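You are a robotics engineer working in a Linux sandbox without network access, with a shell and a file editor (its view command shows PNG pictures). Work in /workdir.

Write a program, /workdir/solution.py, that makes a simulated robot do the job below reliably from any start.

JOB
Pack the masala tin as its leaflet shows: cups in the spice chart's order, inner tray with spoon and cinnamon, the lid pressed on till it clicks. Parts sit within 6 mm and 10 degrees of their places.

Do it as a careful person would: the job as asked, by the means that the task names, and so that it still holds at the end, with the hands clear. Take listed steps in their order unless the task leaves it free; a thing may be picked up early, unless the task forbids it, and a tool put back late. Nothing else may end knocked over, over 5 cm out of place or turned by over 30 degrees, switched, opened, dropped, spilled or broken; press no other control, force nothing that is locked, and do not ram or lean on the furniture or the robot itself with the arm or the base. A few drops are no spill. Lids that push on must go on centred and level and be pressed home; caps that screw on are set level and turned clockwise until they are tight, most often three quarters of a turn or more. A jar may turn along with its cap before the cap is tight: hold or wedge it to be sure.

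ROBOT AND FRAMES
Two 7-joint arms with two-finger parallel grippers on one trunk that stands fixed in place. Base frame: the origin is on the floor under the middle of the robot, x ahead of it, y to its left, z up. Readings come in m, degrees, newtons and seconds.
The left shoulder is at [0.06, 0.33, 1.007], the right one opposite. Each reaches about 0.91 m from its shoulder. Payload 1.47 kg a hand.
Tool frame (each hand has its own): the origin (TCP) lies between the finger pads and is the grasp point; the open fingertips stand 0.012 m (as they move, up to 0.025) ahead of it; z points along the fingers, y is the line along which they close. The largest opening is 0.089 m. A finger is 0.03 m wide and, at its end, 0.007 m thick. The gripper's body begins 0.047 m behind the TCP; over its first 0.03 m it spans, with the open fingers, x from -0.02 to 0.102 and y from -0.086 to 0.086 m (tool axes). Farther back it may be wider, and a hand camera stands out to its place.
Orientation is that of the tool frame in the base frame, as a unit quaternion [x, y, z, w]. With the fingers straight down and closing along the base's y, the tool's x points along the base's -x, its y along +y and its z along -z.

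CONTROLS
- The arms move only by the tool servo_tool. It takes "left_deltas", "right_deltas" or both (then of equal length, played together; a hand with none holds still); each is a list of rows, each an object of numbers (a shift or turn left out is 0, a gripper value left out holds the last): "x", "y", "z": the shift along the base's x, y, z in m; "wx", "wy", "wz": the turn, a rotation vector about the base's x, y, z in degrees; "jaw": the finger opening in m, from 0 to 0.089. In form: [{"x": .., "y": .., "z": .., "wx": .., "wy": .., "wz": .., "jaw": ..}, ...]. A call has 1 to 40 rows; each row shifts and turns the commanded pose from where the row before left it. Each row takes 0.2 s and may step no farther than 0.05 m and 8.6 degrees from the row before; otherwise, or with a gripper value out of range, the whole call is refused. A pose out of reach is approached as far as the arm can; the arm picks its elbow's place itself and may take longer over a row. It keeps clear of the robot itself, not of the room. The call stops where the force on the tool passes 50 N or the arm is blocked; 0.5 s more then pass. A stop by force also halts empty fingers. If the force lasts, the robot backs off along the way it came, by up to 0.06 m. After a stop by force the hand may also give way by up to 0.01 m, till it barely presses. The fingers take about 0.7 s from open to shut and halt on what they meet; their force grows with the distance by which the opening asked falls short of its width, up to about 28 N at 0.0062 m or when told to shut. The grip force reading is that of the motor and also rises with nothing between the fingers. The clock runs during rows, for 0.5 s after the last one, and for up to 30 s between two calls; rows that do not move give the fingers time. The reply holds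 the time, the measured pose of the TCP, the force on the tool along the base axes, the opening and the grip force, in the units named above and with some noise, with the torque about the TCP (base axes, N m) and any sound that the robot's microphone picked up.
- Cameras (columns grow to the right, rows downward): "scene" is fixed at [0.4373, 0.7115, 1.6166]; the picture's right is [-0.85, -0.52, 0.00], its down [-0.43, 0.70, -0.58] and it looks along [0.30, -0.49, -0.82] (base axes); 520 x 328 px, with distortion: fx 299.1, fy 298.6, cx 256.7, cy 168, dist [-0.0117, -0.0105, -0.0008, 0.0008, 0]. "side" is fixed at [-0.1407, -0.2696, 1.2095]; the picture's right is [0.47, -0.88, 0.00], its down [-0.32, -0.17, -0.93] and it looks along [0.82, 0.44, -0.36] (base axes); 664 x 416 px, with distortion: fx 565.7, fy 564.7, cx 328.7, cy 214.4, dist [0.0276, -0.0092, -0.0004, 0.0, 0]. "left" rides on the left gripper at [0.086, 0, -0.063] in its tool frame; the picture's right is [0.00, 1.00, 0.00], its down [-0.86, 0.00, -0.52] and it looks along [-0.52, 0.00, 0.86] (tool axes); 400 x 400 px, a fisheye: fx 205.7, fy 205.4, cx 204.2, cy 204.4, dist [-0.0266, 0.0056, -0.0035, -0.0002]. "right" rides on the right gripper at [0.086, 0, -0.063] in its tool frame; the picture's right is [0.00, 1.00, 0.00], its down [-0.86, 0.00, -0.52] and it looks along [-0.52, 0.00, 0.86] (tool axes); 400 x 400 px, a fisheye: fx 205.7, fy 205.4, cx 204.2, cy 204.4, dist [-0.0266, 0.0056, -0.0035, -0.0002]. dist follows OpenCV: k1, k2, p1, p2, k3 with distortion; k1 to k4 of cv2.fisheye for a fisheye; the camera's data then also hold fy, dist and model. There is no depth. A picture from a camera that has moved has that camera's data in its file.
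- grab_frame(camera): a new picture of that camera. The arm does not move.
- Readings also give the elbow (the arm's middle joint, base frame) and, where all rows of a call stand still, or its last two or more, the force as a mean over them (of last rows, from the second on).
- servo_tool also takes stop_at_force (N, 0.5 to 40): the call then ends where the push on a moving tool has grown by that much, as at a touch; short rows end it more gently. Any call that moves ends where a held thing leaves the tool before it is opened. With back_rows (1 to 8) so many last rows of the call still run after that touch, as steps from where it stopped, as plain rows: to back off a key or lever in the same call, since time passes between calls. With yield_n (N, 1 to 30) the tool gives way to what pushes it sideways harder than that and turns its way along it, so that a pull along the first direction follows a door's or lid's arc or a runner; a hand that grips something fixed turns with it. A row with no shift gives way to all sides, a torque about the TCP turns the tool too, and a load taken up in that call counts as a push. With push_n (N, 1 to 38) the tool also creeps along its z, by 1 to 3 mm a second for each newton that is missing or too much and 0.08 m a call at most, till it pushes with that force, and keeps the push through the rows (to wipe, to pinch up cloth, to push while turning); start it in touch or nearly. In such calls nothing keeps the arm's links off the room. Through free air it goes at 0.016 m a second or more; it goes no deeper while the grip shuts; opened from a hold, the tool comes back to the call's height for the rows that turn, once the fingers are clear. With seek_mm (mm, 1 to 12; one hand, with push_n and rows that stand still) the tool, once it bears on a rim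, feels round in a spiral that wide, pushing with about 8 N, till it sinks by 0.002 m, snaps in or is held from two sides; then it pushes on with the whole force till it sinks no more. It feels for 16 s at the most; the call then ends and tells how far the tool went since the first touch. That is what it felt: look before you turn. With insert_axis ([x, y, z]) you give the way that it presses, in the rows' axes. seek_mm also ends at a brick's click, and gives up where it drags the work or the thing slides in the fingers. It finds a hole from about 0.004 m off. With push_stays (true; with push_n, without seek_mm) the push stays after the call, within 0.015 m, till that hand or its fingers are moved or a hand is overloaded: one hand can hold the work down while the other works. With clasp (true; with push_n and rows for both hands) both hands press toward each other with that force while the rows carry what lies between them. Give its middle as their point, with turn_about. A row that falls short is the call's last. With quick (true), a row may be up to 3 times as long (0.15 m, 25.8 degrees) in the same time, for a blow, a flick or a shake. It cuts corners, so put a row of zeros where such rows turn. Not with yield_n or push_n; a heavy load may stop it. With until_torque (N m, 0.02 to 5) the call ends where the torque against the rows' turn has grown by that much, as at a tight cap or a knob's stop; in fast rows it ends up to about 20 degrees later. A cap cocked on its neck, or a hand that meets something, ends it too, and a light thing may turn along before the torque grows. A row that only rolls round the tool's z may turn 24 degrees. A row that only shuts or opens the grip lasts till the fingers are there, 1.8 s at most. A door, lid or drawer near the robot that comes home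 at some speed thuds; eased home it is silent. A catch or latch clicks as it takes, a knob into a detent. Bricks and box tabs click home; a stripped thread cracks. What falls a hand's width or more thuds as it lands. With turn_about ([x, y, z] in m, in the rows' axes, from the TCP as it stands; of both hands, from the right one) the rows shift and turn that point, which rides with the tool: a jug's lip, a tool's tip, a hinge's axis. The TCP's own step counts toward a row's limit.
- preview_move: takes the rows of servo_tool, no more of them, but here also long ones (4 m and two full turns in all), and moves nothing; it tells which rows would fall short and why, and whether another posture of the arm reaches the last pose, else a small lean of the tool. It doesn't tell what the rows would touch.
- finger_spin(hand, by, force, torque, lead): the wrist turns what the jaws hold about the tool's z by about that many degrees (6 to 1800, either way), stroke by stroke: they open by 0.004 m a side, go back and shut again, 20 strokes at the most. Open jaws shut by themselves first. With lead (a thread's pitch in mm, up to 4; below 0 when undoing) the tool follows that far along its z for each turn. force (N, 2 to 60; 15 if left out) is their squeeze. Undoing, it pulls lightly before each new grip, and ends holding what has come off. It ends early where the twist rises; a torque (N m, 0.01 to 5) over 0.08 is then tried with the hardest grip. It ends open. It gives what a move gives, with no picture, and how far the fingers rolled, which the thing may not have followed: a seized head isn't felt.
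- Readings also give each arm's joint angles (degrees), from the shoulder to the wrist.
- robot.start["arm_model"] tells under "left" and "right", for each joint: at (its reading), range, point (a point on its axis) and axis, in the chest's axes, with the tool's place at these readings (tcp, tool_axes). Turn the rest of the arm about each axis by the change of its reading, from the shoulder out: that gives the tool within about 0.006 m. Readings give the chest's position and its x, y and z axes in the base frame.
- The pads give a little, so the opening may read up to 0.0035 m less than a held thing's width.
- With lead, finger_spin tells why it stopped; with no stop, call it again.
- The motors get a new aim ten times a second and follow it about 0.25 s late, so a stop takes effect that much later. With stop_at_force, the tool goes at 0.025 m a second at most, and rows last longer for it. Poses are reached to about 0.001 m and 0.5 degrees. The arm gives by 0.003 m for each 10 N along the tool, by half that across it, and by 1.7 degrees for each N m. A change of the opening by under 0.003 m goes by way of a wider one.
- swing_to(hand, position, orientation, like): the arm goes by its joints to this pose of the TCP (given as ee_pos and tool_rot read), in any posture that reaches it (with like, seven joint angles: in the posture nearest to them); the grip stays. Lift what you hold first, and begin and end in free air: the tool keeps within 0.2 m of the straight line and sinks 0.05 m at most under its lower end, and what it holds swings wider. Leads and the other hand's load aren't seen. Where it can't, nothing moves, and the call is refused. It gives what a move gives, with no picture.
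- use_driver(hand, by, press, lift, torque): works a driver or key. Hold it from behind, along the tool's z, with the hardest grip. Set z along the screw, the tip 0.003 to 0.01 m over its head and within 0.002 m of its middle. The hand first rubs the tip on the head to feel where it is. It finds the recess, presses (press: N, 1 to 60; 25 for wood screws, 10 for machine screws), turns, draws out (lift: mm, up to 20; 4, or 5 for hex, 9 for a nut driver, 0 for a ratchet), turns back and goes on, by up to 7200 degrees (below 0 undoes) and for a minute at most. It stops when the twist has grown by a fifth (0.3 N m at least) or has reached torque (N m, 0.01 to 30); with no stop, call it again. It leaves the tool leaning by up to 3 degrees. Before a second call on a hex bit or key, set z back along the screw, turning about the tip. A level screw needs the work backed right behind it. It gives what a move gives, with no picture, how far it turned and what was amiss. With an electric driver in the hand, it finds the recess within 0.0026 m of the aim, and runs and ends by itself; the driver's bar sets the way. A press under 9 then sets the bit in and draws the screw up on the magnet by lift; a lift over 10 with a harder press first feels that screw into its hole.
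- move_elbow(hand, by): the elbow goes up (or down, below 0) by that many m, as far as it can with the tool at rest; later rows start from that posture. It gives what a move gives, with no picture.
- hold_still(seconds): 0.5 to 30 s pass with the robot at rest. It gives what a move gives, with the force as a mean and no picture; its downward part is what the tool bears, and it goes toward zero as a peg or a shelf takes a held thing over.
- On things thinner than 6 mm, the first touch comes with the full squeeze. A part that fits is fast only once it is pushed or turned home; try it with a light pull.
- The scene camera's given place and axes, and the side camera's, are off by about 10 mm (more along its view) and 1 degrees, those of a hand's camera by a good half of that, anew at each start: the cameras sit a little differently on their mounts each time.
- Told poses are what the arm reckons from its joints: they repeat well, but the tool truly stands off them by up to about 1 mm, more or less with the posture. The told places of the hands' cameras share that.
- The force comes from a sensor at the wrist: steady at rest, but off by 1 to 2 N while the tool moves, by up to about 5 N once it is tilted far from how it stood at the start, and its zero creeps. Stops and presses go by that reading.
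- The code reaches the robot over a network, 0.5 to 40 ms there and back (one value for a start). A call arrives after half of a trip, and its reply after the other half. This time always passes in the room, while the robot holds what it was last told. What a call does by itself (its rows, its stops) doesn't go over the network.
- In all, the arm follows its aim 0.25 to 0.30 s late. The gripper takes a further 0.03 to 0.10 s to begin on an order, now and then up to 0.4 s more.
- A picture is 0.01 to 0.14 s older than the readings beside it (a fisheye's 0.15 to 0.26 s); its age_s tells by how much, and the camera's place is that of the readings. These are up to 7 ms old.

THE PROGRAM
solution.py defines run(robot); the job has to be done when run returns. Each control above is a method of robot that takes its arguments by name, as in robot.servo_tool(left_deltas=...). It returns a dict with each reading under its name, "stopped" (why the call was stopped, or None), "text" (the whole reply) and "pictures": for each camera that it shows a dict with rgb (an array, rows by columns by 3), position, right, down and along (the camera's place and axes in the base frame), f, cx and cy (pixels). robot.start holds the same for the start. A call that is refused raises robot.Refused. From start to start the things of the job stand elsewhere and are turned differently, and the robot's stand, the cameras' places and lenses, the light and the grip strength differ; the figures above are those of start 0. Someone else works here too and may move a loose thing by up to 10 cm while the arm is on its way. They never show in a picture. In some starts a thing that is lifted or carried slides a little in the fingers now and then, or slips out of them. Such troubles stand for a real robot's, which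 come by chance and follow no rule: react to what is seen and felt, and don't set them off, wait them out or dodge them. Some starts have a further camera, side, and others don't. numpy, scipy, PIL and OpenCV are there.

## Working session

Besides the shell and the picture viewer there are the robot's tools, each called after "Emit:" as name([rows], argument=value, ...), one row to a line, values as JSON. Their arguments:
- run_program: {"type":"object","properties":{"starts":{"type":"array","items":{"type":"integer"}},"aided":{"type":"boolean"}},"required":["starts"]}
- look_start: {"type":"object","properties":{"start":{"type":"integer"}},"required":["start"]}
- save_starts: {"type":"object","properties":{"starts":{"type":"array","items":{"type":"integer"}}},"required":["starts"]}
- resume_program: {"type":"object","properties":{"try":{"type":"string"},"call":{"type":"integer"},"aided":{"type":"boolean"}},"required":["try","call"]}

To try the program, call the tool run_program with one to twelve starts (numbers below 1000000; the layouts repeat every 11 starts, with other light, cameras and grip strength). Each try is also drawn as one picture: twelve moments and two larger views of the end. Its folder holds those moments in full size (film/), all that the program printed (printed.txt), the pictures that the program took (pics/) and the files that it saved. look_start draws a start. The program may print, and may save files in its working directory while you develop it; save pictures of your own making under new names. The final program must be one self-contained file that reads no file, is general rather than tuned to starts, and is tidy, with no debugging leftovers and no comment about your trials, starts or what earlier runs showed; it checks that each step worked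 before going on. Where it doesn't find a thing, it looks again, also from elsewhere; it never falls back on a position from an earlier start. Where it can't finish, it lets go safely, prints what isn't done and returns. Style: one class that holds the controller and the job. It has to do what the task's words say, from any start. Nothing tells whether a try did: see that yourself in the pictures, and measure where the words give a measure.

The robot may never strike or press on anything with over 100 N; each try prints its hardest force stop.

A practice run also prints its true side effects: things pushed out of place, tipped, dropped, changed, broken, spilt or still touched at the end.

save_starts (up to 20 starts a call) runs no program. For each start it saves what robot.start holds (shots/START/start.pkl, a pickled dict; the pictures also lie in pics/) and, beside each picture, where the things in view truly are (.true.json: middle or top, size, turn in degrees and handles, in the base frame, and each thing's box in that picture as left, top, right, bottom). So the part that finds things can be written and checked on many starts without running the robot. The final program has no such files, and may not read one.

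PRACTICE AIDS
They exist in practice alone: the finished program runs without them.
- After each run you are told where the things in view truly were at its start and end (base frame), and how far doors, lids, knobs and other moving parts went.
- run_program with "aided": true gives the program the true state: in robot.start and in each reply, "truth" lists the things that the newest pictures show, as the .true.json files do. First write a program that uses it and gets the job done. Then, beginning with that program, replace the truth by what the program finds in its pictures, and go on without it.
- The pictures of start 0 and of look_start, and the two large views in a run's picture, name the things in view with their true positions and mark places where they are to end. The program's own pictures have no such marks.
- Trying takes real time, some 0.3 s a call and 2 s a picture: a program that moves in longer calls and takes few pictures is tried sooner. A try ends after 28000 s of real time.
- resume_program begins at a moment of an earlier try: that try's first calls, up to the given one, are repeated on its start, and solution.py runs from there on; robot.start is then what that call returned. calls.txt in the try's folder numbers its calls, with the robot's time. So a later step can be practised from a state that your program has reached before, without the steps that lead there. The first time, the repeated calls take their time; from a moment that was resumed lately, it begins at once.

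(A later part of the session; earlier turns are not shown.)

```bash
cd /workdir && wc -l core.py job.py dbg.py && cat core.py
```

```text
  476 core.py
  499 job.py
   62 dbg.py
 1037 total
"""Packs the masala tin as its leaflet shows, by sight of the two hand cameras and by touch.

The left hand puts every part in; the right hand brings it the parts that it cannot reach.
Lengths are in metres, angles in degrees, places in the base frame.
"""
import itertools
from types import SimpleNamespace

import cv2
import numpy as np
from scipy.ndimage import gaussian_filter1d
from scipy.optimize import least_squares, minimize
from scipy.spatial.transform import Rotation

# ---------------------------------------------------------------- the room and the robot

TABLE = 0.74
TABLE_X, TABLE_Y = (0.50, 0.88), (-0.48, 0.76)  # the table's top in front of the leaflet and the chart
LEAFLET_LEAN = 0.52
SHOULDERS = {'left': np.array([0.06, 0.33, 1.007]), 'right': np.array([0.06, -0.33, 1.007])}
PARKS = {'left': np.array([0.56, 0.40, 0.94]), 'right': np.array([0.55, -0.33, 0.95])}
ELBOW_UP = [0, -10, 0, 125, 0, 55, 0]
CAMERA = np.array([0.086, 0.0, -0.063])
OPEN = 0.089
HALF_PAD = 0.015
# Where the cameras look over the table from: hand, the camera's place, the tool's yaw.
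STANDS = [('left', (0.67, 0.52, 1.03), 10), ('left', (0.64, 0.40, 0.98), 80), ('left', (0.67, 0.28, 1.03), 0),
          ('left', (0.67, 0.04, 1.03), -20), ('left', (0.65, 0.10, 0.98), -80),
          ('right', (0.65, -0.26, 0.98), -70), ('right', (0.68, -0.28, 1.03), 0),
          ('right', (0.68, -0.08, 1.03), 20), ('right', (0.64, -0.05, 0.98), 80)]

# ---------------------------------------------------------------- the tin and its parts

TIN_FLOOR, CUP_RIMS, TIN_RIM = TABLE + 0.004, TABLE + 0.040, TABLE + 0.062
TIN_INSIDE = 0.0876
CARRY = TIN_RIM + 0.014
# The spice chart: each cup's bearing from the tin's middle, counted from straight ahead; the salt stands in the middle.
CHART = {'turmeric': 0, 'mustard': 60, 'chilli': 120, 'cardamom': 180, 'clove': -120, 'coriander': -60}
CHART_RADIUS = 0.058
FRAMES = {'spoon': 0.042, 'cinnamon': -0.042}
CUPS = ('chilli', 'mustard', 'turmeric', 'salt', 'coriander', 'clove', 'cardamom')
STEPS = CUPS + ('tray', 'cinnamon', 'spoon', 'lid')
# radius, height: its bulk; seat: the level of its foot when packed; ring: height and radius of the edge it is seen by;
# width, opening, hold: the fingers' gap on it and on the way to it, and their tips' height; repeat: the turn that leaves it alike.
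PARTS = {name: SimpleNamespace(radius=0.0277, height=0.036, seat=TIN_FLOOR, ring=(0.0355, 0.0269),
                               width=0.0545, opening=0.075, hold=0.026, repeat=None) for name in CUPS}
PARTS.update(
    tin=SimpleNamespace(radius=0.091, height=0.062, seat=TABLE, ring=(0.0615, 0.0884)),
    tray=SimpleNamespace(radius=0.086, height=0.019, seat=CUP_RIMS, ring=(0.0115, 0.085),
                         width=0.017, opening=0.036, hold=0.006, repeat=180),
    cinnamon=SimpleNamespace(radius=0.039, height=0.012, seat=CUP_RIMS + 0.003,
                             width=0.023, opening=0.045, hold=0.002, repeat=180),
    spoon=SimpleNamespace(radius=0.039, height=0.011, seat=CUP_RIMS + 0.003,
                          width=0.012, opening=0.036, hold=0.002, repeat=360),
    lid=SimpleNamespace(radius=0.094, height=0.038, seat=TABLE + 0.052, ring=(0.013, 0.0941),
                        width=0.029, opening=0.05, hold=0.022, repeat=None))
# Colours are logarithms relative to the table's wood: brightness, red - green, green - blue; for spices also graininess.
SPICES = {'chilli': (-0.35, 0.56, -0.08, 0.05), 'mustard': (-0.65, -0.20, -0.19, 0.07), 'turmeric': (0.40, 0.04, 0.68, 0.05),
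          'salt': (0.80, -0.24, -0.17, 0.05), 'coriander': (0.0, -0.11, 0.13, 0.18), 'clove': (-0.35, 0.05, -0.05, 0.09),
          'cardamom': (0.0, -0.47, 0.34, 0.15)}
SPICE_SPREAD = (0.3, 0.07, 0.08, 0.08)
# For the long parts: the mix of the channels in which each stands out, and its own colour.
STICKS = {'cinnamon': ((-0.1, 2.0, -0.75), (-0.13, 0.15, 0.08)), 'spoon': ((0.03, -0.6, 1.0), (0.38, -0.03, 0.17))}
STICK_SPREAD = (0.35, 0.07, 0.1)


# ---------------------------------------------------------------- geometry

def heading(degrees):
    angle = np.radians(degrees)
    return np.stack([np.cos(angle), np.sin(angle)], -1)


def bearing(vector):
    return float(np.degrees(np.arctan2(vector[1], vector[0])))


def wrapped(degrees, repeat=360):
    return (degrees + repeat / 2) % repeat - repeat / 2


def turned(points, degrees):
    cos, sin = heading(degrees)
    return np.asarray(points) @ np.array([[cos, sin], [-sin, cos]])


def length(vectors):
    return np.linalg.norm(vectors, axis=-1)


def at_height(xy, z):
    xy = np.asarray(xy, float)
    return np.concatenate([xy, np.broadcast_to(z, xy.shape[:-1])[..., None]], -1)


def square(half, step):
    side = np.arange(-np.ceil(half / step), np.ceil(half / step) + 1) * step
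    return np.dstack(np.meshgrid(side, side, indexing='ij'))


def on_table(xy, margin=0.0):
    x, y = xy[..., 0], xy[..., 1]
    return (x > TABLE_X[0] + margin) & (x < TABLE_X[1] - margin) & (y > TABLE_Y[0] + margin) & (y < TABLE_Y[1] - margin)


def tool_axes(yaw, tilt):
    """Fingers down, the camera's side toward yaw, and the fingers leaning that way by tilt."""
    return Rotation.from_euler('ZYX', [yaw, -tilt, 180], degrees=True).as_matrix()


def finger_length(gap):
    """How far the fingertips stand ahead of the TCP at this opening."""
    return np.sqrt(0.055 ** 2 - (gap / 2 - 0.009) ** 2) - 0.0304


def corner_drop(tilt):
    """How far the lower corner of a leaning fingertip lies under its middle."""
    return HALF_PAD * np.sin(np.radians(tilt))


def gripper_boxes(gap):
    """The extents, in tool axes, of the gripper's body and of each finger's pad, rib and links."""
    tip, inner = finger_length(gap), gap / 2
    boxes = [((-0.021, 0.021), (-0.06, 0.06), (-0.077, -0.047))]
    for side in (1, -1):
        boxes += [((-HALF_PAD, HALF_PAD), (side * inner, side * (inner + 0.007)), (tip - 0.045, tip)),
                  ((-0.008, 0.008), (side * inner, side * (inner + 0.014)), (tip - 0.045, tip - 0.008)),
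                  ((-0.014, 0.014), (side * inner, side * (inner + 0.041)), (-0.06, tip - 0.045))]
    return boxes


def gripper_points(gap):
    """Points all over the gripper and its camera, in tool axes."""
    boxes = gripper_boxes(gap) + [((0.02, 0.102), (-0.04, 0.04), (-0.077, -0.047))]
    return np.array([point for box in boxes for point in itertools.product(*(np.linspace(*span, 5) for span in box))])


def in_reach(hand, tcp, tool):
    """Whether the arm gets its wrist to where this pose needs it, with a little to spare."""
    wrist = tcp - 0.247 * tool[:, 2] - SHOULDERS[hand]
    along = wrist @ tool[:, 2]
    return np.hypot(along, np.sqrt(wrist @ wrist - along ** 2) - 0.076) < 0.632


# ---------------------------------------------------------------- pictures

def camera_pose(view, mount):
    """The camera's true place and axes, given the error of its mount (shift and turn in its own axes)."""
    return view.told_place + view.told_axes @ mount[:3], view.told_axes @ Rotation.from_rotvec(mount[3:]).as_matrix()


def project(view, points):
    seen = (points - view.place) @ view.axes
    radius = np.hypot(seen[..., 0], seen[..., 1]) + 1e-12
    angle = np.arctan2(radius, seen[..., 2])
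    bent = angle * np.polyval(view.lens, angle ** 2)
    return (seen[..., :2] * (bent / radius)[..., None] * view.focal + view.centre).astype(np.float32)


def rays(view, pixels):
    """The directions of pixels in the camera's axes."""
    flat = (pixels - view.centre) / view.focal
    angle = bent = length(flat) + 1e-12
    for _ in range(6):
        angle = bent / np.polyval(view.lens, angle ** 2)
    return np.concatenate([flat * (np.sin(angle) / bent)[..., None], np.cos(angle)[..., None]], -1)


def read(image, pixels):
    return cv2.remap(image, pixels[..., 0], pixels[..., 1], cv2.INTER_LINEAR)


def is_free(view, pixels):
    return read(view.free, pixels) > 0.99


def hide(view, points):
    """Marks the part of the picture that a body with these corners covers."""
    hull = cv2.convexHull(project(view, points.reshape(-1, 3)).round().astype(np.int32))
    cv2.fillConvexPoly(view.free, hull, 0.0)
    cv2.polylines(view.free, [hull], True, 0.0, 6)


def make_view(picture, hand, tcp, tool, gap, mount):
    """A hand camera's picture with its geometry, the pixels free of the gripper, and colours relative to the wood."""
    left, _, right = np.linalg.svd(np.column_stack([picture['right'], picture['down'], picture['along']]))
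    view = SimpleNamespace(hand=hand, told_place=np.array(picture['position']), told_axes=left @ right,
                           focal=np.array([picture['f'], picture['fy']]), centre=np.array([picture['cx'], picture['cy']]),
                           lens=np.r_[picture['dist'][::-1], 1.0])
    view.place, view.axes = camera_pose(view, mount)
    rgb = np.asarray(picture['rgb'], np.float32)
    pixels = np.dstack(np.meshgrid(np.arange(rgb.shape[1]), np.arange(rgb.shape[0]))).astype(np.float32)
    view.free = (length(pixels - view.centre) < 1.02 * view.focal[0]).astype(np.float32)
    for box in gripper_boxes(gap):
        hide(view, tcp + np.array(list(itertools.product(*box))) @ tool.T)
    view.bright = np.log(rgb @ np.float32([0.2, 0.4, 0.4]) + 12)
    red, green, blue = np.moveaxis(np.log(cv2.GaussianBlur(rgb, (0, 0), 0.7) + 8), -1, 0)
    view.colour = np.dstack([green, red - green, green - blue])
    way, colour = rays(view, pixels[::4, ::4]) @ view.axes.T, view.colour[::4, ::4]
    ground = view.place + way * (TABLE - view.place[2]) / np.minimum(way[..., 2:], -1e-3)
    table = (view.free[::4, ::4] > 0) & on_table(ground)
    wood = table & (colour[..., 1] > 0.12) & (colour[..., 2] > 0.08)
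    view.colour -= np.median(colour[wood if wood.sum() > 50 else view.free[::4, ::4] > 0], axis=0)
    return view


def pixel_size(view, point):
    return length(point - view.place) / view.focal[0]


def slant(view, xy, z):
    """The tangent of the angle between the line of sight to a point and the vertical."""
    return length(xy - view.place[:2]) / (view.place[2] - z)


def top_view(view, z, coarseness):
    """A grid on the level z over the part of the table that the camera sees steeply, its step and its pixels."""
    height = view.place[2] - z
    step = coarseness * height / view.focal[0]
    x, y = (np.arange(max(low - 0.05, middle - 1.5 * height), min(high + 0.08, middle + 1.5 * height), step)
            for (low, high), middle in zip((TABLE_X, TABLE_Y), view.place))
    grid = np.dstack(np.meshgrid(x, y, indexing='ij'))
    return grid, step, project(view, at_height(grid, z))


def correlate(image, kernel):
    return cv2.filter2D(image.astype(np.float32), -1, kernel.astype(np.float32), borderType=cv2.BORDER_CONSTANT)


def peaks(score, least, apart, most):
    """Indices of the highest local maxima."""
    score, size = score.astype(np.float32), 2 * int(apart) + 1
    found = np.argwhere((score >= cv2.dilate(score, np.ones((size, size), np.uint8))) & (score > least))
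    return sorted(map(tuple, found), key=lambda index: -score[index])[:most]


def patch(view, xy, z, inner, outer):
    """The colours of the visible part of an annulus."""
    offsets = square(outer, outer / 10)
    pixels = project(view, at_height(xy + offsets, z))
    return read(view.colour, pixels)[(length(offsets) >= inner) & (length(offsets) <= outer) & is_free(view, pixels)]


def ring_candidates(view, z, radius, slack, most):
    """Middles round which thin bright lines run in a circle of about this radius."""
    grid, step, pixels = top_view(view, z, 1.0)
    smooth = cv2.GaussianBlur(read(view.bright, pixels), (0, 0), 1.1)
    xx, xy, yy = (cv2.Sobel(smooth, cv2.CV_32F, across, 2 - across, ksize=3) / 4 for across in (0, 1, 2))
    skew = np.hypot(xx - yy, 2 * xy) + 1e-9
    vote = is_free(view, pixels) * np.clip((skew - xx - yy) / 0.04, 0, 1) / skew
    offsets = square(radius + 3 * (slack + step), step)
    band = np.exp(-0.5 * ((length(offsets) - radius) / max(slack, step)) ** 2)
    twice = 2 * np.arctan2(offsets[..., 1], offsets[..., 0])
    votes = correlate(vote * (yy - xx), band * np.cos(twice)) - correlate(vote * 2 * xy, band * np.sin(twice))
    score = votes * step / (5 * np.pi * radius) * on_table(grid)
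    return [grid[index] for index in peaks(score, 0.15, 0.5 * radius / step, most)]


def fit_ring(view, xy, z, radius, reach, stretch, solid=False):
    """The bright rim (if solid, the edge of a bright disc) within reach of a level circle; its radius may be off by stretch."""
    normals = heading(np.arange(0, 360, 4))
    modes = np.column_stack([normals, np.ones(len(normals))])
    step = pixel_size(view, at_height(xy, z)) / 3
    circle, rows = np.r_[xy, radius], np.arange(len(normals))
    for shift, grow in ((reach, stretch), (4 * step, min(stretch, 3 * step))):
        middle = int((1.42 * shift + grow) / step) + 14
        across = np.arange(-middle, middle + 1) * step
        pixels = project(view, at_height(circle[:2] + normals[:, None] * (circle[2] + across)[None, :, None], z))
        free = is_free(view, pixels)
        slope = gaussian_filter1d(read(view.bright, pixels), 3.0, axis=1, order=1 if solid else 2)
        response = -(35 if solid else 180) * slope * free
        tries = np.stack(np.meshgrid(*(np.linspace(-span, span, 2 * int(np.clip(span / step / 2, 3, 12)) + 1)
                                       for span in (shift, shift, grow))), -1).reshape(-1, 3)
        columns = np.rint(tries @ modes.T / step).astype(int) + middle
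        scores = np.tanh(response)[rows, columns].mean(1)
        best = scores.argmax()
        origin, circle = circle, circle + tries[best]
    window = response[rows[:, None], columns[best][:, None] + np.arange(-4, 5)]
    top = window[:, 1:-1].argmax(1) + 1
    before, peak, after = (window[rows, top + k] for k in (-1, 0, 1))
    good = (peak > 0.3) & (peak >= before) & (peak >= after)
    fraction = np.clip(0.5 * (before - after) / np.minimum(before - 2 * peak + after, -1e-9), -1, 1)
    outward = (columns[best] - middle + top - 4 + fraction) * step
    unknowns = 3 if stretch else 2
    for _ in range(4):
        miss = outward - modes @ (circle - origin)
        root = np.sqrt(good * np.tanh(np.abs(peak)) / (1 + (miss / (1.5 * step)) ** 2))
        circle[:unknowns] += np.linalg.lstsq(modes[:, :unknowns] * root[:, None], miss * root, rcond=0.05)[0]
    good &= np.abs(outward - modes @ (circle - origin)) < 2.5 * step
    edge = project(view, at_height(origin[:2] + normals * (origin[2] + outward)[:, None], z))[good]
    seen = free[rows, columns[best]].mean()
    return SimpleNamespace(xy=circle[:2], radius=circle[2], score=scores[best] / max(seen, 0.3), seen=seen, edge=edge)


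def spice_in(view, xy, rim):
    """The spice that a cup holds, or None if its colour is like none of them."""
    colours = patch(view, xy, rim - 0.009, 0.0, 0.013)
    if len(colours) < 100:
        return None
    looks = np.r_[np.median(colours, axis=0), colours[:, 0].std()]
    misfit = {name: length((looks - usual) / SPICE_SPREAD) for name, usual in SPICES.items()}
    name = min(misfit, key=misfit.get)
    return name if misfit[name] < 4.5 else None


def sighting(view, name, base, fit, yaw=0.0):
    """A thing as one picture shows it; its rank is higher for a clear, whole and steep sight."""
    return SimpleNamespace(name=name, xy=fit.xy, base=base, yaw=yaw, lost=False, fit=fit, view=view,
                           rank=fit.score * np.sqrt(fit.seen) - 0.15 * slant(view, fit.xy, base))


def see_cups(view, base, doubt=0.0):
    """The cups that stand on this level. doubt is the share by which sizes may seem wrong."""
    height, radius = PARTS['salt'].ring
    rim, found = base + height, []
    for xy in ring_candidates(view, rim, radius, 0.001, 12):
        fit = fit_ring(view, xy, rim, radius, 0.003, 0.002)
        name, least = spice_in(view, fit.xy, rim), 0.45 if base == TIN_FLOOR else 0.65
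        if name == 'salt' and base == TABLE:
            around = patch(view, fit.xy, rim, 0.032, 0.042)
            if len(around) and np.median(around[:, 1]) > -0.13:
                fit, least = fit_ring(view, fit.xy, rim, radius + 0.0007, 0.003, 0.002, solid=True), 0.55
        if (name and fit.score > least and fit.seen > 0.55 and slant(view, fit.xy, rim) < 1.15
                and abs(fit.radius - radius) < 0.002 + doubt * radius):
            found.append(sighting(view, name, base, fit))
    return found


def see_disc(view, name, base, doubt=0.0, share=0.55):
    """The tin, the tray or the lid on this level, if at least this share of its edge is in sight."""
    height, radius = PARTS[name].ring
    slack, found = 0.0015 + doubt * radius, []
    for xy in ring_candidates(view, base + height, radius, 0.002, 3):
        fit = fit_ring(view, xy, base + height, radius, 0.006, slack, solid=name != 'tin')
        if (fit.score > 0.68 and fit.seen > share and slant(view, fit.xy, base + height) < 1.1
                and abs(fit.radius - radius) < slack + 0.0005):
            found.append(sighting(view, name, base, fit))
    return found


def frames_yaw(view, xy, base):
    """The direction of the tray's two frames, or None if they do not stand out."""
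    along, across = np.linspace(-0.038, 0.038, 20), np.arange(-20, 21) * 0.0004
    lines = np.concatenate([np.dstack(np.meshgrid(along, offset + across, indexing='ij'))
                            for offset in (-0.0595, -0.025, 0.025, 0.0595)])
    blur = pixel_size(view, at_height(xy, base)) / 0.0004
    yaws, scores = np.arange(-90, 90, 0.5), []
    for yaw in yaws:
        pixels = project(view, at_height(xy + turned(lines, yaw), base + 0.005))
        bend = gaussian_filter1d(read(view.bright, pixels), blur, axis=1, order=2) * blur ** 2 * is_free(view, pixels)
        scores.append(np.mean(np.tanh(bend / 0.02).reshape(4, len(along), -1).mean(1)[:, 10:-10] ** 2))
    scores = gaussian_filter1d(scores, 2.0, mode='wrap')
    return yaws[scores.argmax()] if scores.max() > 3 * np.median(scores) else None


def see_packed_tray(view, middle):
    """The tray in the tin with this middle, known by its dark knob and its frames; or None."""
    height, radius = PARTS['tray'].ring
    fit = fit_ring(view, middle, CUP_RIMS + height, radius - 0.001, 0.003, 0.001, solid=True)
    knob, around = (patch(view, fit.xy, CUP_RIMS + 0.017, *span)[:, 0] for span in ((0.0, 0.004), (0.016, 0.022)))
    if len(knob) == 0 or len(around) == 0 or np.median(around) - np.median(knob) < 0.3:
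        return None
    yaw = frames_yaw(view, fit.xy, CUP_RIMS)
    return None if yaw is None else sighting(view, 'tray', CUP_RIMS, fit, yaw)


def stick_shape(name, local):
    """How far points lie inside the outline of the cinnamon or the spoon (bowl toward +x), and how they stand out."""
    along, across = local[..., 0], np.abs(local[..., 1])
    if name == 'cinnamon':
        depth = np.minimum(0.037 - np.abs(along), 0.0115 - across)
        return depth, np.clip(depth / 0.002 + 0.5, 0, 1) * (1 + 0.5 * np.exp(-(across / 0.002) ** 2))
    depth = np.maximum(0.013 - np.hypot(along - 0.025, across), np.minimum(0.0055 - across, 0.026 - np.abs(along + 0.012)))
    return depth, np.clip(depth / 0.002 + 0.5, 0, 1)


def stick_candidates(view, name, z):
    """Places and turns at which the top view is most like the part's outline."""
    grid, step, pixels = top_view(view, z, 2.0)
    image = read(cv2.GaussianBlur(view.colour @ np.float32(STICKS[name][0]), (0, 0), 0.8), pixels) * is_free(view, pixels)
    offsets = square(0.047, step)
    best, turn = np.zeros(image.shape), np.zeros(image.shape)
    for yaw in range(0, PARTS[name].repeat, 12):
        depth, shape = stick_shape(name, turned(offsets, -yaw))
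        window = (depth > -0.008) / np.sum(depth > -0.008)
        shape = shape - np.sum(window * shape)
        spread = correlate(image ** 2, window) - correlate(image, window) ** 2
        score = correlate(image, window * shape) / np.sqrt((spread + 0.03 ** 2) * np.sum(window * shape ** 2))
        turn[score > best] = yaw
        best = np.maximum(best, score)
    return [(grid[index], turn[index]) for index in peaks(best * on_table(grid), 0.4, 0.02 / step, 3)]


def fit_stick(view, name, xy, yaw, z):
    """The place and turn near these at which the picture is most like the part's outline."""
    image = view.colour @ np.float32(STICKS[name][0])
    local = square(0.046, 0.0013)
    depth, shape = stick_shape(name, local)
    local, shape, depth = local[depth > -0.007][None], shape[depth > -0.007], depth[depth > -0.007]

    def pixels(pose):
        return project(view, at_height(pose[:2] / 1000 + turned(local, pose[2]), z))

    def unlikeness(pose):
        where = pixels(pose)
        (own, shared), (_, spread) = np.cov(shape, read(image, where)[0], aweights=read(view.free, where)[0] + 1e-6)
        return -shared / np.sqrt(own * (spread + 0.02 ** 2) + 1e-12)

    start = np.r_[1000 * xy, yaw]
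    best = minimize(unlikeness, start, method='Nelder-Mead',
                    options={'initial_simplex': start + 3 * np.eye(4, 3, -1), 'xatol': 0.1, 'fatol': 1e-3})
    free = is_free(view, pixels(best.x))[0]
    inside = read(view.colour, pixels(best.x))[0][free & (depth > 0.002)]
    misfit = length((np.median(inside, axis=0) - STICKS[name][1]) / STICK_SPREAD) if len(inside) else np.inf
    return SimpleNamespace(xy=best.x[:2] / 1000, yaw=wrapped(best.x[2], PARTS[name].repeat), score=-best.fun,
                           seen=free.mean(), misfit=misfit)


def see_stick(view, name, base):
    """The cinnamon or the spoon on this level."""
    z, found = base + 0.008, []
    for xy, yaw in stick_candidates(view, name, z):
        fits = [fit_stick(view, name, xy, yaw + flip, z) for flip in range(0, PARTS[name].repeat, 180)]
        fit = max(fits, key=lambda fit: fit.score)
        if fit.score > 0.74 and fit.misfit < 3.5 and fit.seen > 0.75 and slant(view, fit.xy, z) < 1.15:
            found.append(sighting(view, name, base, fit, fit.yaw))
    return found


def see(view, name, base, share=0.55):
    """The best sighting of a thing on this level, or None."""
    if name in CUPS:
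        found = [cup for cup in see_cups(view, base) if cup.name == name]
    elif name in STICKS:
        found = see_stick(view, name, base)
    else:
        found = see_disc(view, name, base, share=share)
    best = max(found, key=lambda thing: thing.rank, default=None)
    if best and name == 'tray':
        best.yaw = frames_yaw(view, best.xy, base)
    return best if best and best.yaw is not None else None


def see_round_things(view, doubt=0.0):
    """The cups, tin, tray and lid on the table. Of two discs in one place the clearer one counts."""
    discs = []
    for disc in sorted((disc for name in ('tin', 'tray', 'lid') for disc in see_disc(view, name, TABLE, doubt)),
                       key=lambda disc: -disc.fit.score):
        if all(length(disc.xy - other.xy) > 0.12 for other in discs):
            discs.append(disc)
    return discs + see_cups(view, TABLE, doubt)


def fit_mounts(sightings):
    """The errors of the two cameras' mounts with which all views agree best on the edges of the round things."""
    places = {name: np.median([seen.xy for seen in sightings if seen.name == name], axis=0)
              for name in sorted({seen.name for seen in sightings})}
    edges = [(seen, list(places).index(seen.name), rays(seen.view, seen.fit.edge))
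             for seen in sightings if length(seen.xy - places[seen.name]) < 0.025]

    def misses(unknowns):
        mounts, middles = dict(zip(SHOULDERS, unknowns[:12].reshape(2, 6))), unknowns[12:].reshape(-1, 2)
        errors = [unknowns[:12] / np.tile([0.003] * 3 + [0.005] * 3, 2)]
        for seen, index, directions in edges:
            height, radius = PARTS[seen.name].ring
            place, axes = camera_pose(seen.view, mounts[seen.view.hand])
            way = directions @ axes.T
            distance = (TABLE + height - place[2]) / way[:, 2]
            miss = length(place[:2] + way[:, :2] * distance[:, None] - middles[index]) - radius
            errors.append((miss - 0.0007 * (seen.name == 'salt')) / distance * seen.view.focal[0])
        return np.concatenate(errors)

    start = np.r_[np.zeros(12), np.ravel(list(places.values()))]
    for loss in ('soft_l1', 'cauchy'):
        start = least_squares(misses, start, loss=loss, f_scale=0.5, x_scale=0.001, max_nfev=40).x
    return dict(zip(SHOULDERS, start[:12].reshape(2, 6)))
```

```bash
cd /workdir && sed -n 1,420p job.py
```

```text
# ---------------------------------------------------------------- the controller and the job

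class TinPacker:
    """A step that goes wrong raises InterruptedError and is taken up anew; RuntimeError ends the job."""

    def __init__(self, robot):
        self.robot = robot
        self.reply = robot.start
        self.mounts = {hand: np.zeros(6) for hand in SHOULDERS}
        self.things = {}
        self.held = None
        self.hand = 'left'
        self.clicked = False
        self.tries = dict.fromkeys(STEPS, 0)

    # ------------------------------------------------------------ moving the working hand

    def pose(self):
        return np.array(self.reply[self.hand + '_ee_pos']), Rotation.from_quat(self.reply[self.hand + '_tool_rot']).as_matrix()

    def gap(self):
        return self.reply[self.hand + '_finger_gap']

    def play(self, rows, **options):
        """Runs rows, listens for the lid's click and notices when what the hand holds is gone."""
        self.reply = self.robot.servo_tool(**{self.hand + '_deltas': rows}, **options)
        heard = ' '.join(line for line in self.reply['text'].splitlines() if 'heard' in line)
        if not self.held:
            return
        name = self.held.name
        self.clicked |= name == 'lid' and ('snap' in heard or 'click' in heard)
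        if self.gap() < PARTS[name].width - 0.005 or 'left the tool' in (self.reply['stopped'] or ''):
            self.things[name].xy, self.things[name].lost = self.foot()[:2], True
            self.held = None
            self.set_jaw(PARTS[name].opening)
            raise InterruptedError(f'the {name} slipped out of the fingers')

    def set_jaw(self, opening):
        self.play([{'jaw': float(opening)}, {}, {}])

    def move(self, tcp, tool, step=0.03, jaw=None, touch=None):
        """Goes straight to a pose, or with touch until it meets that force. Tells how far it is from there."""
        options = {'stop_at_force': touch} if touch else {}
        for _ in range(3):
            place, axes = self.pose()
            turn = Rotation.from_matrix(tool @ axes.T).as_rotvec(degrees=True)
            count = int(np.ceil(max(length(tcp - place) / step, length(turn) / 7, 1)))
            row = dict(zip(('x', 'y', 'z', 'wx', 'wy', 'wz'), (np.r_[tcp - place, turn] / count).tolist()))
            if jaw is not None:
                row['jaw'] = jaw
            self.play([row] * min(count, 38) + [{}, {}], **options)
            short = length(tcp - self.pose()[0])
            if short < 0.0012 or self.reply['stopped']:
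                break
        return short

    def go(self, tcp, tool, jaw=None):
        """A move through free air."""
        if self.move(tcp, tool, 0.02 if self.held else 0.035, jaw) > 0.006:
            raise InterruptedError(f'the {self.hand} arm fell short ({self.reply["stopped"]})')

    def rise(self):
        """Straight up until the fingers and what they hold are above everything on the table."""
        tcp, tool = self.pose()
        lowest = self.foot()[2] if self.held else tcp[2] + finger_length(self.gap()) * tool[2, 2] - HALF_PAD * abs(tool[2, 0])
        if lowest < CARRY - 0.003:
            self.move(tcp + [0, 0, CARRY - lowest], tool, 0.012 if self.held else 0.02)

    def park(self):
        self.rise()
        self.go(PARKS[self.hand], tool_axes(0, 10), OPEN)

    def use(self, hand):
        """Makes this the working hand, with the other one out of its way."""
        if hand != self.hand:
            self.park()
            self.hand = hand
        self.rise()

    # ------------------------------------------------------------ looking

    def view_of(self, shot):
        return make_view(*shot, self.mounts[shot[1]])

    def shoot(self):
        return (self.robot.grab_frame(camera=self.hand)['pictures'][self.hand], self.hand, *self.pose(), self.gap())

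    def look(self):
        """A view from where the hand is. What the hand holds is measured and then masked."""
        view = self.view_of(self.shoot())
        if self.held:
            part = PARTS[self.held.name]
            if self.held.name not in STICKS:
                self.measure_hold(view)
            outline = self.foot()[:2] + (part.radius + 0.002) * heading(np.arange(0, 360, 15))
            top = part.height if self.held.name in STICKS else part.ring[0]
            hide(view, np.array([at_height(outline, self.foot()[2] + z) for z in (0.0, top)]))
        return view

    def aim(self, hand, camera, yaw):
        """Brings a hand's camera to this place, or as near as the arm reaches."""
        self.use(hand)
        tilts = [self.held.tilt] if self.held else range(12, 32, 2)
        for back, tilt in itertools.product(np.arange(0, 0.3, 0.01), tilts):
            tool = tool_axes(yaw, tilt)
            tcp = camera - tool @ CAMERA - at_height(back * heading(self.ahead(hand, camera)), 0.0)
            if self.held:
                tcp[2] = CARRY - (tool @ self.held.offset)[2]
            if in_reach(hand, tcp, tool):
                return self.go(tcp, tool, None if self.held else OPEN)
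        raise InterruptedError('no place to look from is in reach')

    @staticmethod
    def ahead(hand, point):
        return bearing(point[:2] - SHOULDERS[hand][:2])

    def survey(self):
        """Looks over the table with both hands, finds how their cameras truly sit, and notes where things are."""
        for hand in SHOULDERS:
            self.reply = self.robot.swing_to(hand=hand, position=(PARKS[hand] + [-0.03, 0, 0.05]).tolist(), like=ELBOW_UP,
                                             orientation=Rotation.from_matrix(tool_axes(0, 10)).as_quat().tolist())
        shots = []
        for hand, camera, yaw in STANDS:
            self.aim(hand, np.array(camera), yaw)
            shots.append(self.shoot())
        for doubt in (0.05, 0.01):
            sightings = [seen for shot in shots for seen in see_round_things(self.view_of(shot), doubt)]
            if len(sightings) < 8:
                raise RuntimeError('too little is seen on the table')
            self.mounts = fit_mounts(sightings)
        views = [self.view_of(shot) for shot in shots]
        sightings = [seen for view in views for seen in see_round_things(view)]
        sightings += [seen for view in views for name in STICKS for seen in see_stick(view, name, TABLE)]
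        self.things = {seen.name: seen for seen in sorted(sightings, key=lambda seen: seen.rank)}

    def in_tin(self, xy):
        return 'tin' in self.things and length(xy - self.things['tin'].xy) < TIN_INSIDE

    def see_on(self, view, name, base):
        if name == 'tray' and base != TABLE:
            return see_packed_tray(view, self.things['tin'].xy)
        return see(view, name, base)

    def spot(self, view, name):
        """Looks for a thing on each level that it can lie on, and notes its place. Tells whether it is there."""
        levels = {TABLE, PARTS[name].seat} | ({CUP_RIMS} if name in CUPS else set())
        found = [self.see_on(view, name, base) for base in levels]
        found = [seen for seen in found if seen and (name == 'tin' or self.in_tin(seen.xy) == (seen.base != TABLE))]
        if found:
            self.things[name] = max(found, key=lambda seen: seen.rank)
        return bool(found)

    def note_others(self, view):
        """Keeps up with round things that have been moved about on the table."""
        for seen in see_round_things(view):
            known = self.things.get(seen.name)
            if seen.rank > 0.7 and seen.name != 'tin' and not self.in_tin(seen.xy):
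                if not known or (known.base == TABLE and length(seen.xy - known.xy) > 0.01):
                    self.things[seen.name] = seen

    def search(self, name):
        """Looks for a thing from above where it last was, then from all over the table at two heights."""
        stands = [(hand, np.array(camera) - [0, 0, lower], yaw) for lower in (0.0, 0.05) for hand, camera, yaw in STANDS]
        if name in self.things:
            last = self.things[name].xy
            hand = 'left' if last[1] > -0.05 else 'right'
            stands.sort(key=lambda stand: length(stand[1][:2] - last))
            stands.insert(0, (hand, at_height(np.maximum(last, (0.62, -0.3)), 0.98), self.ahead(hand, last)))
        for stand in stands:
            self.aim(*stand)
            view = self.look()
            self.note_others(view)
            if self.spot(view, name):
                return
        raise RuntimeError(f'the {name} is nowhere to be seen')

    def move_tin_to(self, xy):
        """Notes the tin's new place, and that of all that is in it."""
        shift = xy - self.things['tin'].xy
        for name, thing in self.things.items():
            if name == 'tin' or thing.base != TABLE:
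                thing.xy = thing.xy + shift
        return length(shift)

    def inspect(self):
        """Looks into the tin from above, and notes where it stands and how its top layer lies."""
        tin = self.things['tin']
        for shift in ((0, 0), (0, 0), (-0.07, 0.07), (-0.07, -0.07), (0, 0)):
            self.aim('left', at_height(tin.xy + shift, 0.97), self.ahead('left', tin.xy))
            view = self.look()
            seen = see(view, 'tin', TABLE, share=0.3)
            if seen and self.move_tin_to(seen.xy) < 0.02:
                break
        else:
            tin.lost = True
            raise InterruptedError('the tin is not where it was')
        inside = [name for name, thing in self.things.items() if thing.base != TABLE and not (self.held and self.held.name == name)]
        if 'tray' in inside:
            found = [self.see_on(view, name, PARTS[name].seat) for name in inside if name not in CUPS]
        else:
            found = sorted(see_cups(view, TIN_FLOOR), key=lambda cup: cup.rank)
        self.things.update({seen.name: seen for seen in found if seen and seen.name in inside and self.in_tin(seen.xy)})

    # ------------------------------------------------------------ where the parts belong

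    def pattern_turn(self):
        """How far the cups stand turned as a whole; that is nothing unless the tin has been turned with them."""
        turns = [wrapped(bearing(self.things[name].xy - self.things['tin'].xy) - CHART[name])
                 for name in CHART if name in self.things and self.things[name].base == TIN_FLOOR and self.tries[name] < 0]
        return float(np.median(turns)) if turns and abs(np.median(turns)) > 5 else 0.0

    def goal(self, name):
        """The place and turn that a part is to have."""
        middle, turn = self.things['tin'].xy, self.pattern_turn()
        if name in CHART:
            return middle + CHART_RADIUS * heading(CHART[name] + turn), turn
        tray = self.things.get('tray')
        if name in FRAMES and tray and tray.base == CUP_RIMS:
            turn += wrapped(tray.yaw - turn, 180)
            return tray.xy + turned([0.0, FRAMES[name]], turn), turn
        return middle, turn

    def is_packed(self, name):
        thing, part = self.things.get(name), PARTS[name]
        if not thing or thing.lost or thing.base != part.seat or (name == 'lid' and not self.clicked):
            return False
        xy, yaw = self.goal(name)
        near, square_on = (0.004, 6) if self.tries[name] < 4 else (0.006, 10)
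        return length(thing.xy - xy) < near and (not part.repeat or abs(wrapped(thing.yaw - yaw, part.repeat)) < square_on)

    def neighbours(self, name):
        return [thing.xy for other, thing in self.things.items() if other in CUPS and other != name and thing.base == TIN_FLOOR]

    def roomiest(self, name):
        """The point near a cup's place that leaves it most room from the wall and from the cups already in."""
        offsets = square(0.003, 0.00025).reshape(-1, 2)
        places, radius = self.goal(name)[0] + offsets, PARTS[name].radius
        room = np.min([TIN_INSIDE - radius - length(places - self.things['tin'].xy)]
                      + [length(places - other) - 2 * radius for other in self.neighbours(name)], axis=0)
        return places[np.argmax(np.minimum(room, 0.002) - 0.3 * length(offsets))]

    # ------------------------------------------------------------ planning grips

    def clearance(self, name, base, tcp, tool, gap):
        """The least distance between the gripper, come down to this pose, and the things round a part on this level."""
        points, room = tcp + gripper_points(gap) @ tool.T, 1.0
        for other, thing in self.things.items():
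            top = thing.base + PARTS[other].height
            if other == name or top <= base or (other == 'tray' and base > CUP_RIMS):
                continue
            offsets = points[:, :2] - thing.xy
            if other in STICKS:
                beside = -stick_shape(other, turned(offsets, -thing.yaw))[0]
            elif other == 'tin' and base != TABLE:
                beside = TIN_INSIDE - length(offsets)
            else:
                beside = length(offsets) - PARTS[other].radius
            room = min(room, np.maximum(beside, points[:, 2] - top).min())
        return room

    @staticmethod
    def can_work(hand, tcp, tool, lift):
        """Whether the hand reaches this pose and one so far above it, clear of the wall, the leaflet and the parked hand."""
        if not (in_reach(hand, tcp, tool) and in_reach(hand, tcp + [0, 0, lift], tool)):
            return False
        x, y, z = (tcp + gripper_points(OPEN) @ tool.T).T
        beside = tcp[1] > -0.17 if hand == 'left' else tcp[1] < 0.17
        return beside and y.min() > TABLE_Y[0] and np.all(x < TABLE_X[1] + LEAFLET_LEAN * (z - TABLE))

    @staticmethod
    def make_hold(name, twist, tilt):
        """A way to hold a part: the tool's yaw against the part's, its tilt, and the part's foot in tool axes."""
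        part = PARTS[name]
        tip = [-0.005 * (name == 'spoon') * np.cos(np.radians(twist)), 0, part.hold + (name not in CUPS) * corner_drop(tilt)]
        return SimpleNamespace(name=name, twist=twist, tilt=tilt,
                               offset=[0, 0, finger_length(part.width)] - tip @ tool_axes(0, tilt))

    @staticmethod
    def pose_for(hold, xy, base, yaw):
        """The tool's pose, at this yaw, that has the held part's foot at this place."""
        tool = tool_axes(yaw, hold.tilt)
        return at_height(xy, base) - tool @ hold.offset, tool

    def foot(self):
        tcp, tool = self.pose()
        return tcp + tool @ self.held.offset

    def packing_yaw(self, hold):
        """The tool's yaw with which a part held this way can go to its place, or None."""
        part, (xy, turn) = PARTS[hold.name], self.goal(hold.name)
        ahead = self.ahead('left', xy)
        if hold.name in CHART:
            outward = wrapped(CHART[hold.name] + turn - ahead, 180) + ahead
            yaws = [outward + np.clip(ahead - outward, -lean, lean) for lean in (0, 3, 6)]
        elif part.repeat:
            yaws = [wrapped(turn + hold.twist - ahead, part.repeat) + ahead]
        else:
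            yaws = [ahead]
        for yaw in yaws:
            if abs(yaw) < 110 and self.can_work('left', *self.pose_for(hold, xy, part.seat, yaw), CARRY - part.seat):
                return yaw
        return None

    def plan_grip(self, hand, name, packing):
        """The cost, yaw and hold of the most upright and roomy grip on a part, or None; if packing, one that can put it in."""
        thing, part = self.things[name], PARTS[name]
        ahead, plans = self.ahead(hand, thing.xy), []
        if part.repeat:
            yaws = thing.yaw + np.arange(0, 360, 90 if name == 'tray' else 180)
        else:
            yaws = ahead + np.arange(-90, 91, 15)
        for yaw in wrapped(yaws)[np.abs(wrapped(yaws)) < 110]:
            for tilt in range(0, 31 if packing else 47, 2):
                hold = self.make_hold(name, wrapped(yaw - thing.yaw), tilt)
                tcp, tool = self.pose_for(hold, thing.xy, thing.base, yaw)
                if self.can_work(hand, tcp, tool, CARRY - thing.base) and not (packing and self.packing_yaw(hold) is None):
                    room = self.clearance(name, thing.base, tcp, tool, part.opening)
                    plans.append(SimpleNamespace(hand=hand, yaw=yaw, hold=hold, room=room,
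                                                 cost=tilt + 0.05 * abs(yaw - ahead) + 3000 * max(0.006 - room, 0)))
                    break
        return min(plans, key=lambda plan: plan.cost, default=None)

    # ------------------------------------------------------------ handling

    def pick(self, plan):
        """Looks at a part once more from just above it, grips it and lifts it."""
        name, hold = plan.hold.name, plan.hold
        part, before = PARTS[name], self.things[name]
        self.use(plan.hand)
        self.go(*self.pose_for(hold, before.xy, CARRY - part.hold + 0.004, plan.yaw), part.opening)
        view = self.look()
        self.note_others(view)
        if not self.spot(view, name):
            self.things[name].lost = True
            raise InterruptedError(f'the {name} is not where it was')
        thing = self.things[name]
        turn = wrapped(thing.yaw - before.yaw, part.repeat) if part.repeat else 0.0
        if length(thing.xy - before.xy) > 0.008 or abs(turn) > 5 or thing.base != before.base:
            raise InterruptedError(f'the {name} lies otherwise than planned for')
        tcp, tool = self.pose_for(hold, thing.xy, thing.base, plan.yaw + turn)
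        self.go(at_height(tcp[:2], self.pose()[0][2] - 0.004), tool)
        if self.move(tcp, tool, 0.005, touch=5) > 0.004:
            raise InterruptedError(f'the fingers met something on the way to the {name}')
        self.set_jaw(0.0)
        if abs(self.gap() - part.width) > 0.004:
            self.set_jaw(part.opening)
            raise InterruptedError(f'the fingers missed the {name}')
        self.held = hold
        self.rise()

    def measure_hold(self, view):
        """Finds the edge of a held round part, and from its place and size how it sits in the fingers."""
        name, foot = self.held.name, self.foot()
        height, radius = PARTS[name].ring
        fit = fit_ring(view, foot[:2], foot[2] + height, radius, 0.008, 0.08 * radius, solid=name not in CUPS)
        self.held.fit = fit

    def release(self, base, yaw):
        """Opens the fingers just enough to let the part go, and draws them up."""
        name = self.held.name
        thing = self.things[name]
        thing.xy, thing.base, thing.yaw = self.foot()[:2], base, yaw - self.held.twist
        self.held = None
        self.set_jaw(PARTS[name].width + 0.007)
        self.rise()

    def put_down(self):
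        """Sets the held part on a free spot that suits the left hand, turned as nearly as may be like its place in the tin."""
        hold, part = self.held, PARTS[self.held.name]
        self.rise()
        spots = (square(0.3, 0.02) + (0.6, 0.1)).reshape(-1, 2)
        spots = spots[on_table(spots, part.radius + 0.015) & (spots[:, 1] > -0.12)]
        room = np.min([length(spots - thing.xy) - PARTS[name].radius for name, thing in self.things.items() if name != hold.name], axis=0)
        cost = (10 * np.maximum(max(part.radius, 0.05) + 0.02 - (room), 0) + 0.3 * length(spots - self.foot()[:2])
                + 2 * np.maximum(length(spots - SHOULDERS['left'][:2]) - 0.62, 0))
        wanted = wrapped(hold.twist, part.repeat) if part.repeat else None
        for xy in spots[np.argsort(cost)][room[np.argsort(cost)] > part.radius + 0.008]:
            yaw = self.ahead(self.hand, xy) if wanted is None else np.clip(wanted, -90, 90)
            if self.can_work(self.hand, *self.pose_for(hold, xy, TABLE, yaw), CARRY - TABLE):
                self.go(*self.pose_for(hold, xy, CARRY, yaw))
                self.move(*self.pose_for(hold, xy, TABLE - 0.002, yaw), 0.004, touch=4)
                if self.foot()[2] < TABLE + 0.01:
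                    return self.release(TABLE, yaw)
                self.rise()
        raise RuntimeError(f'there is no room to put the {hold.name} down')

    def relay(self, name):
        """Moves a part that the left hand cannot pack from where it lies."""
        plans = [plan for plan in (self.plan_grip(hand, name, packing=False) for hand in SHOULDERS) if plan]
        if not plans:
            raise RuntimeError(f'neither hand can grip the {name}')
        self.pick(min(plans, key=lambda plan: plan.cost))
        self.put_down()

    def lower_cup(self, yaw):
        """Lowers a cup between the others, until it stands or the fingers are just above their rims."""
        hold, name = self.held, self.held.name
        xy = self.roomiest(name)
        inward = xy + 0.1 * (self.things['tin'].xy - xy)
        self.go(*self.pose_for(hold, inward, CARRY, yaw))
        if self.move(*self.pose_for(hold, inward, CUP_RIMS + 0.006, yaw), 0.005, touch=4) > 0.003:
            return False
        self.look()
        self.move(*self.pose_for(hold, xy, CUP_RIMS + 0.005, yaw), 0.003)
        tcp, tool = self.pose_for(hold, xy, TIN_FLOOR, yaw)
        if self.clearance(name, TIN_FLOOR, tcp, tool, PARTS[name].width + 0.007) < 0.001 and self.neighbours(name):
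            tcp[2] = CUP_RIMS + 0.0015 + corner_drop(hold.tilt) - finger_length(self.gap()) * tool[2, 2]
        return self.move(tcp, tool, 0.003, touch=4) < 0.008

    def lower_flat(self, yaw):
        """Lowers the tray, the cinnamon, the spoon or the lid until it rests."""
        hold, seat = self.held, PARTS[self.held.name].seat
        xy = self.goal(hold.name)[0]
        self.go(*self.pose_for(hold, xy, CARRY, yaw))
        self.move(*self.pose_for(hold, xy, seat - 0.003, yaw), 0.002, touch=4)
        return self.foot()[2] < seat + 0.006

    def press_lid(self):
```

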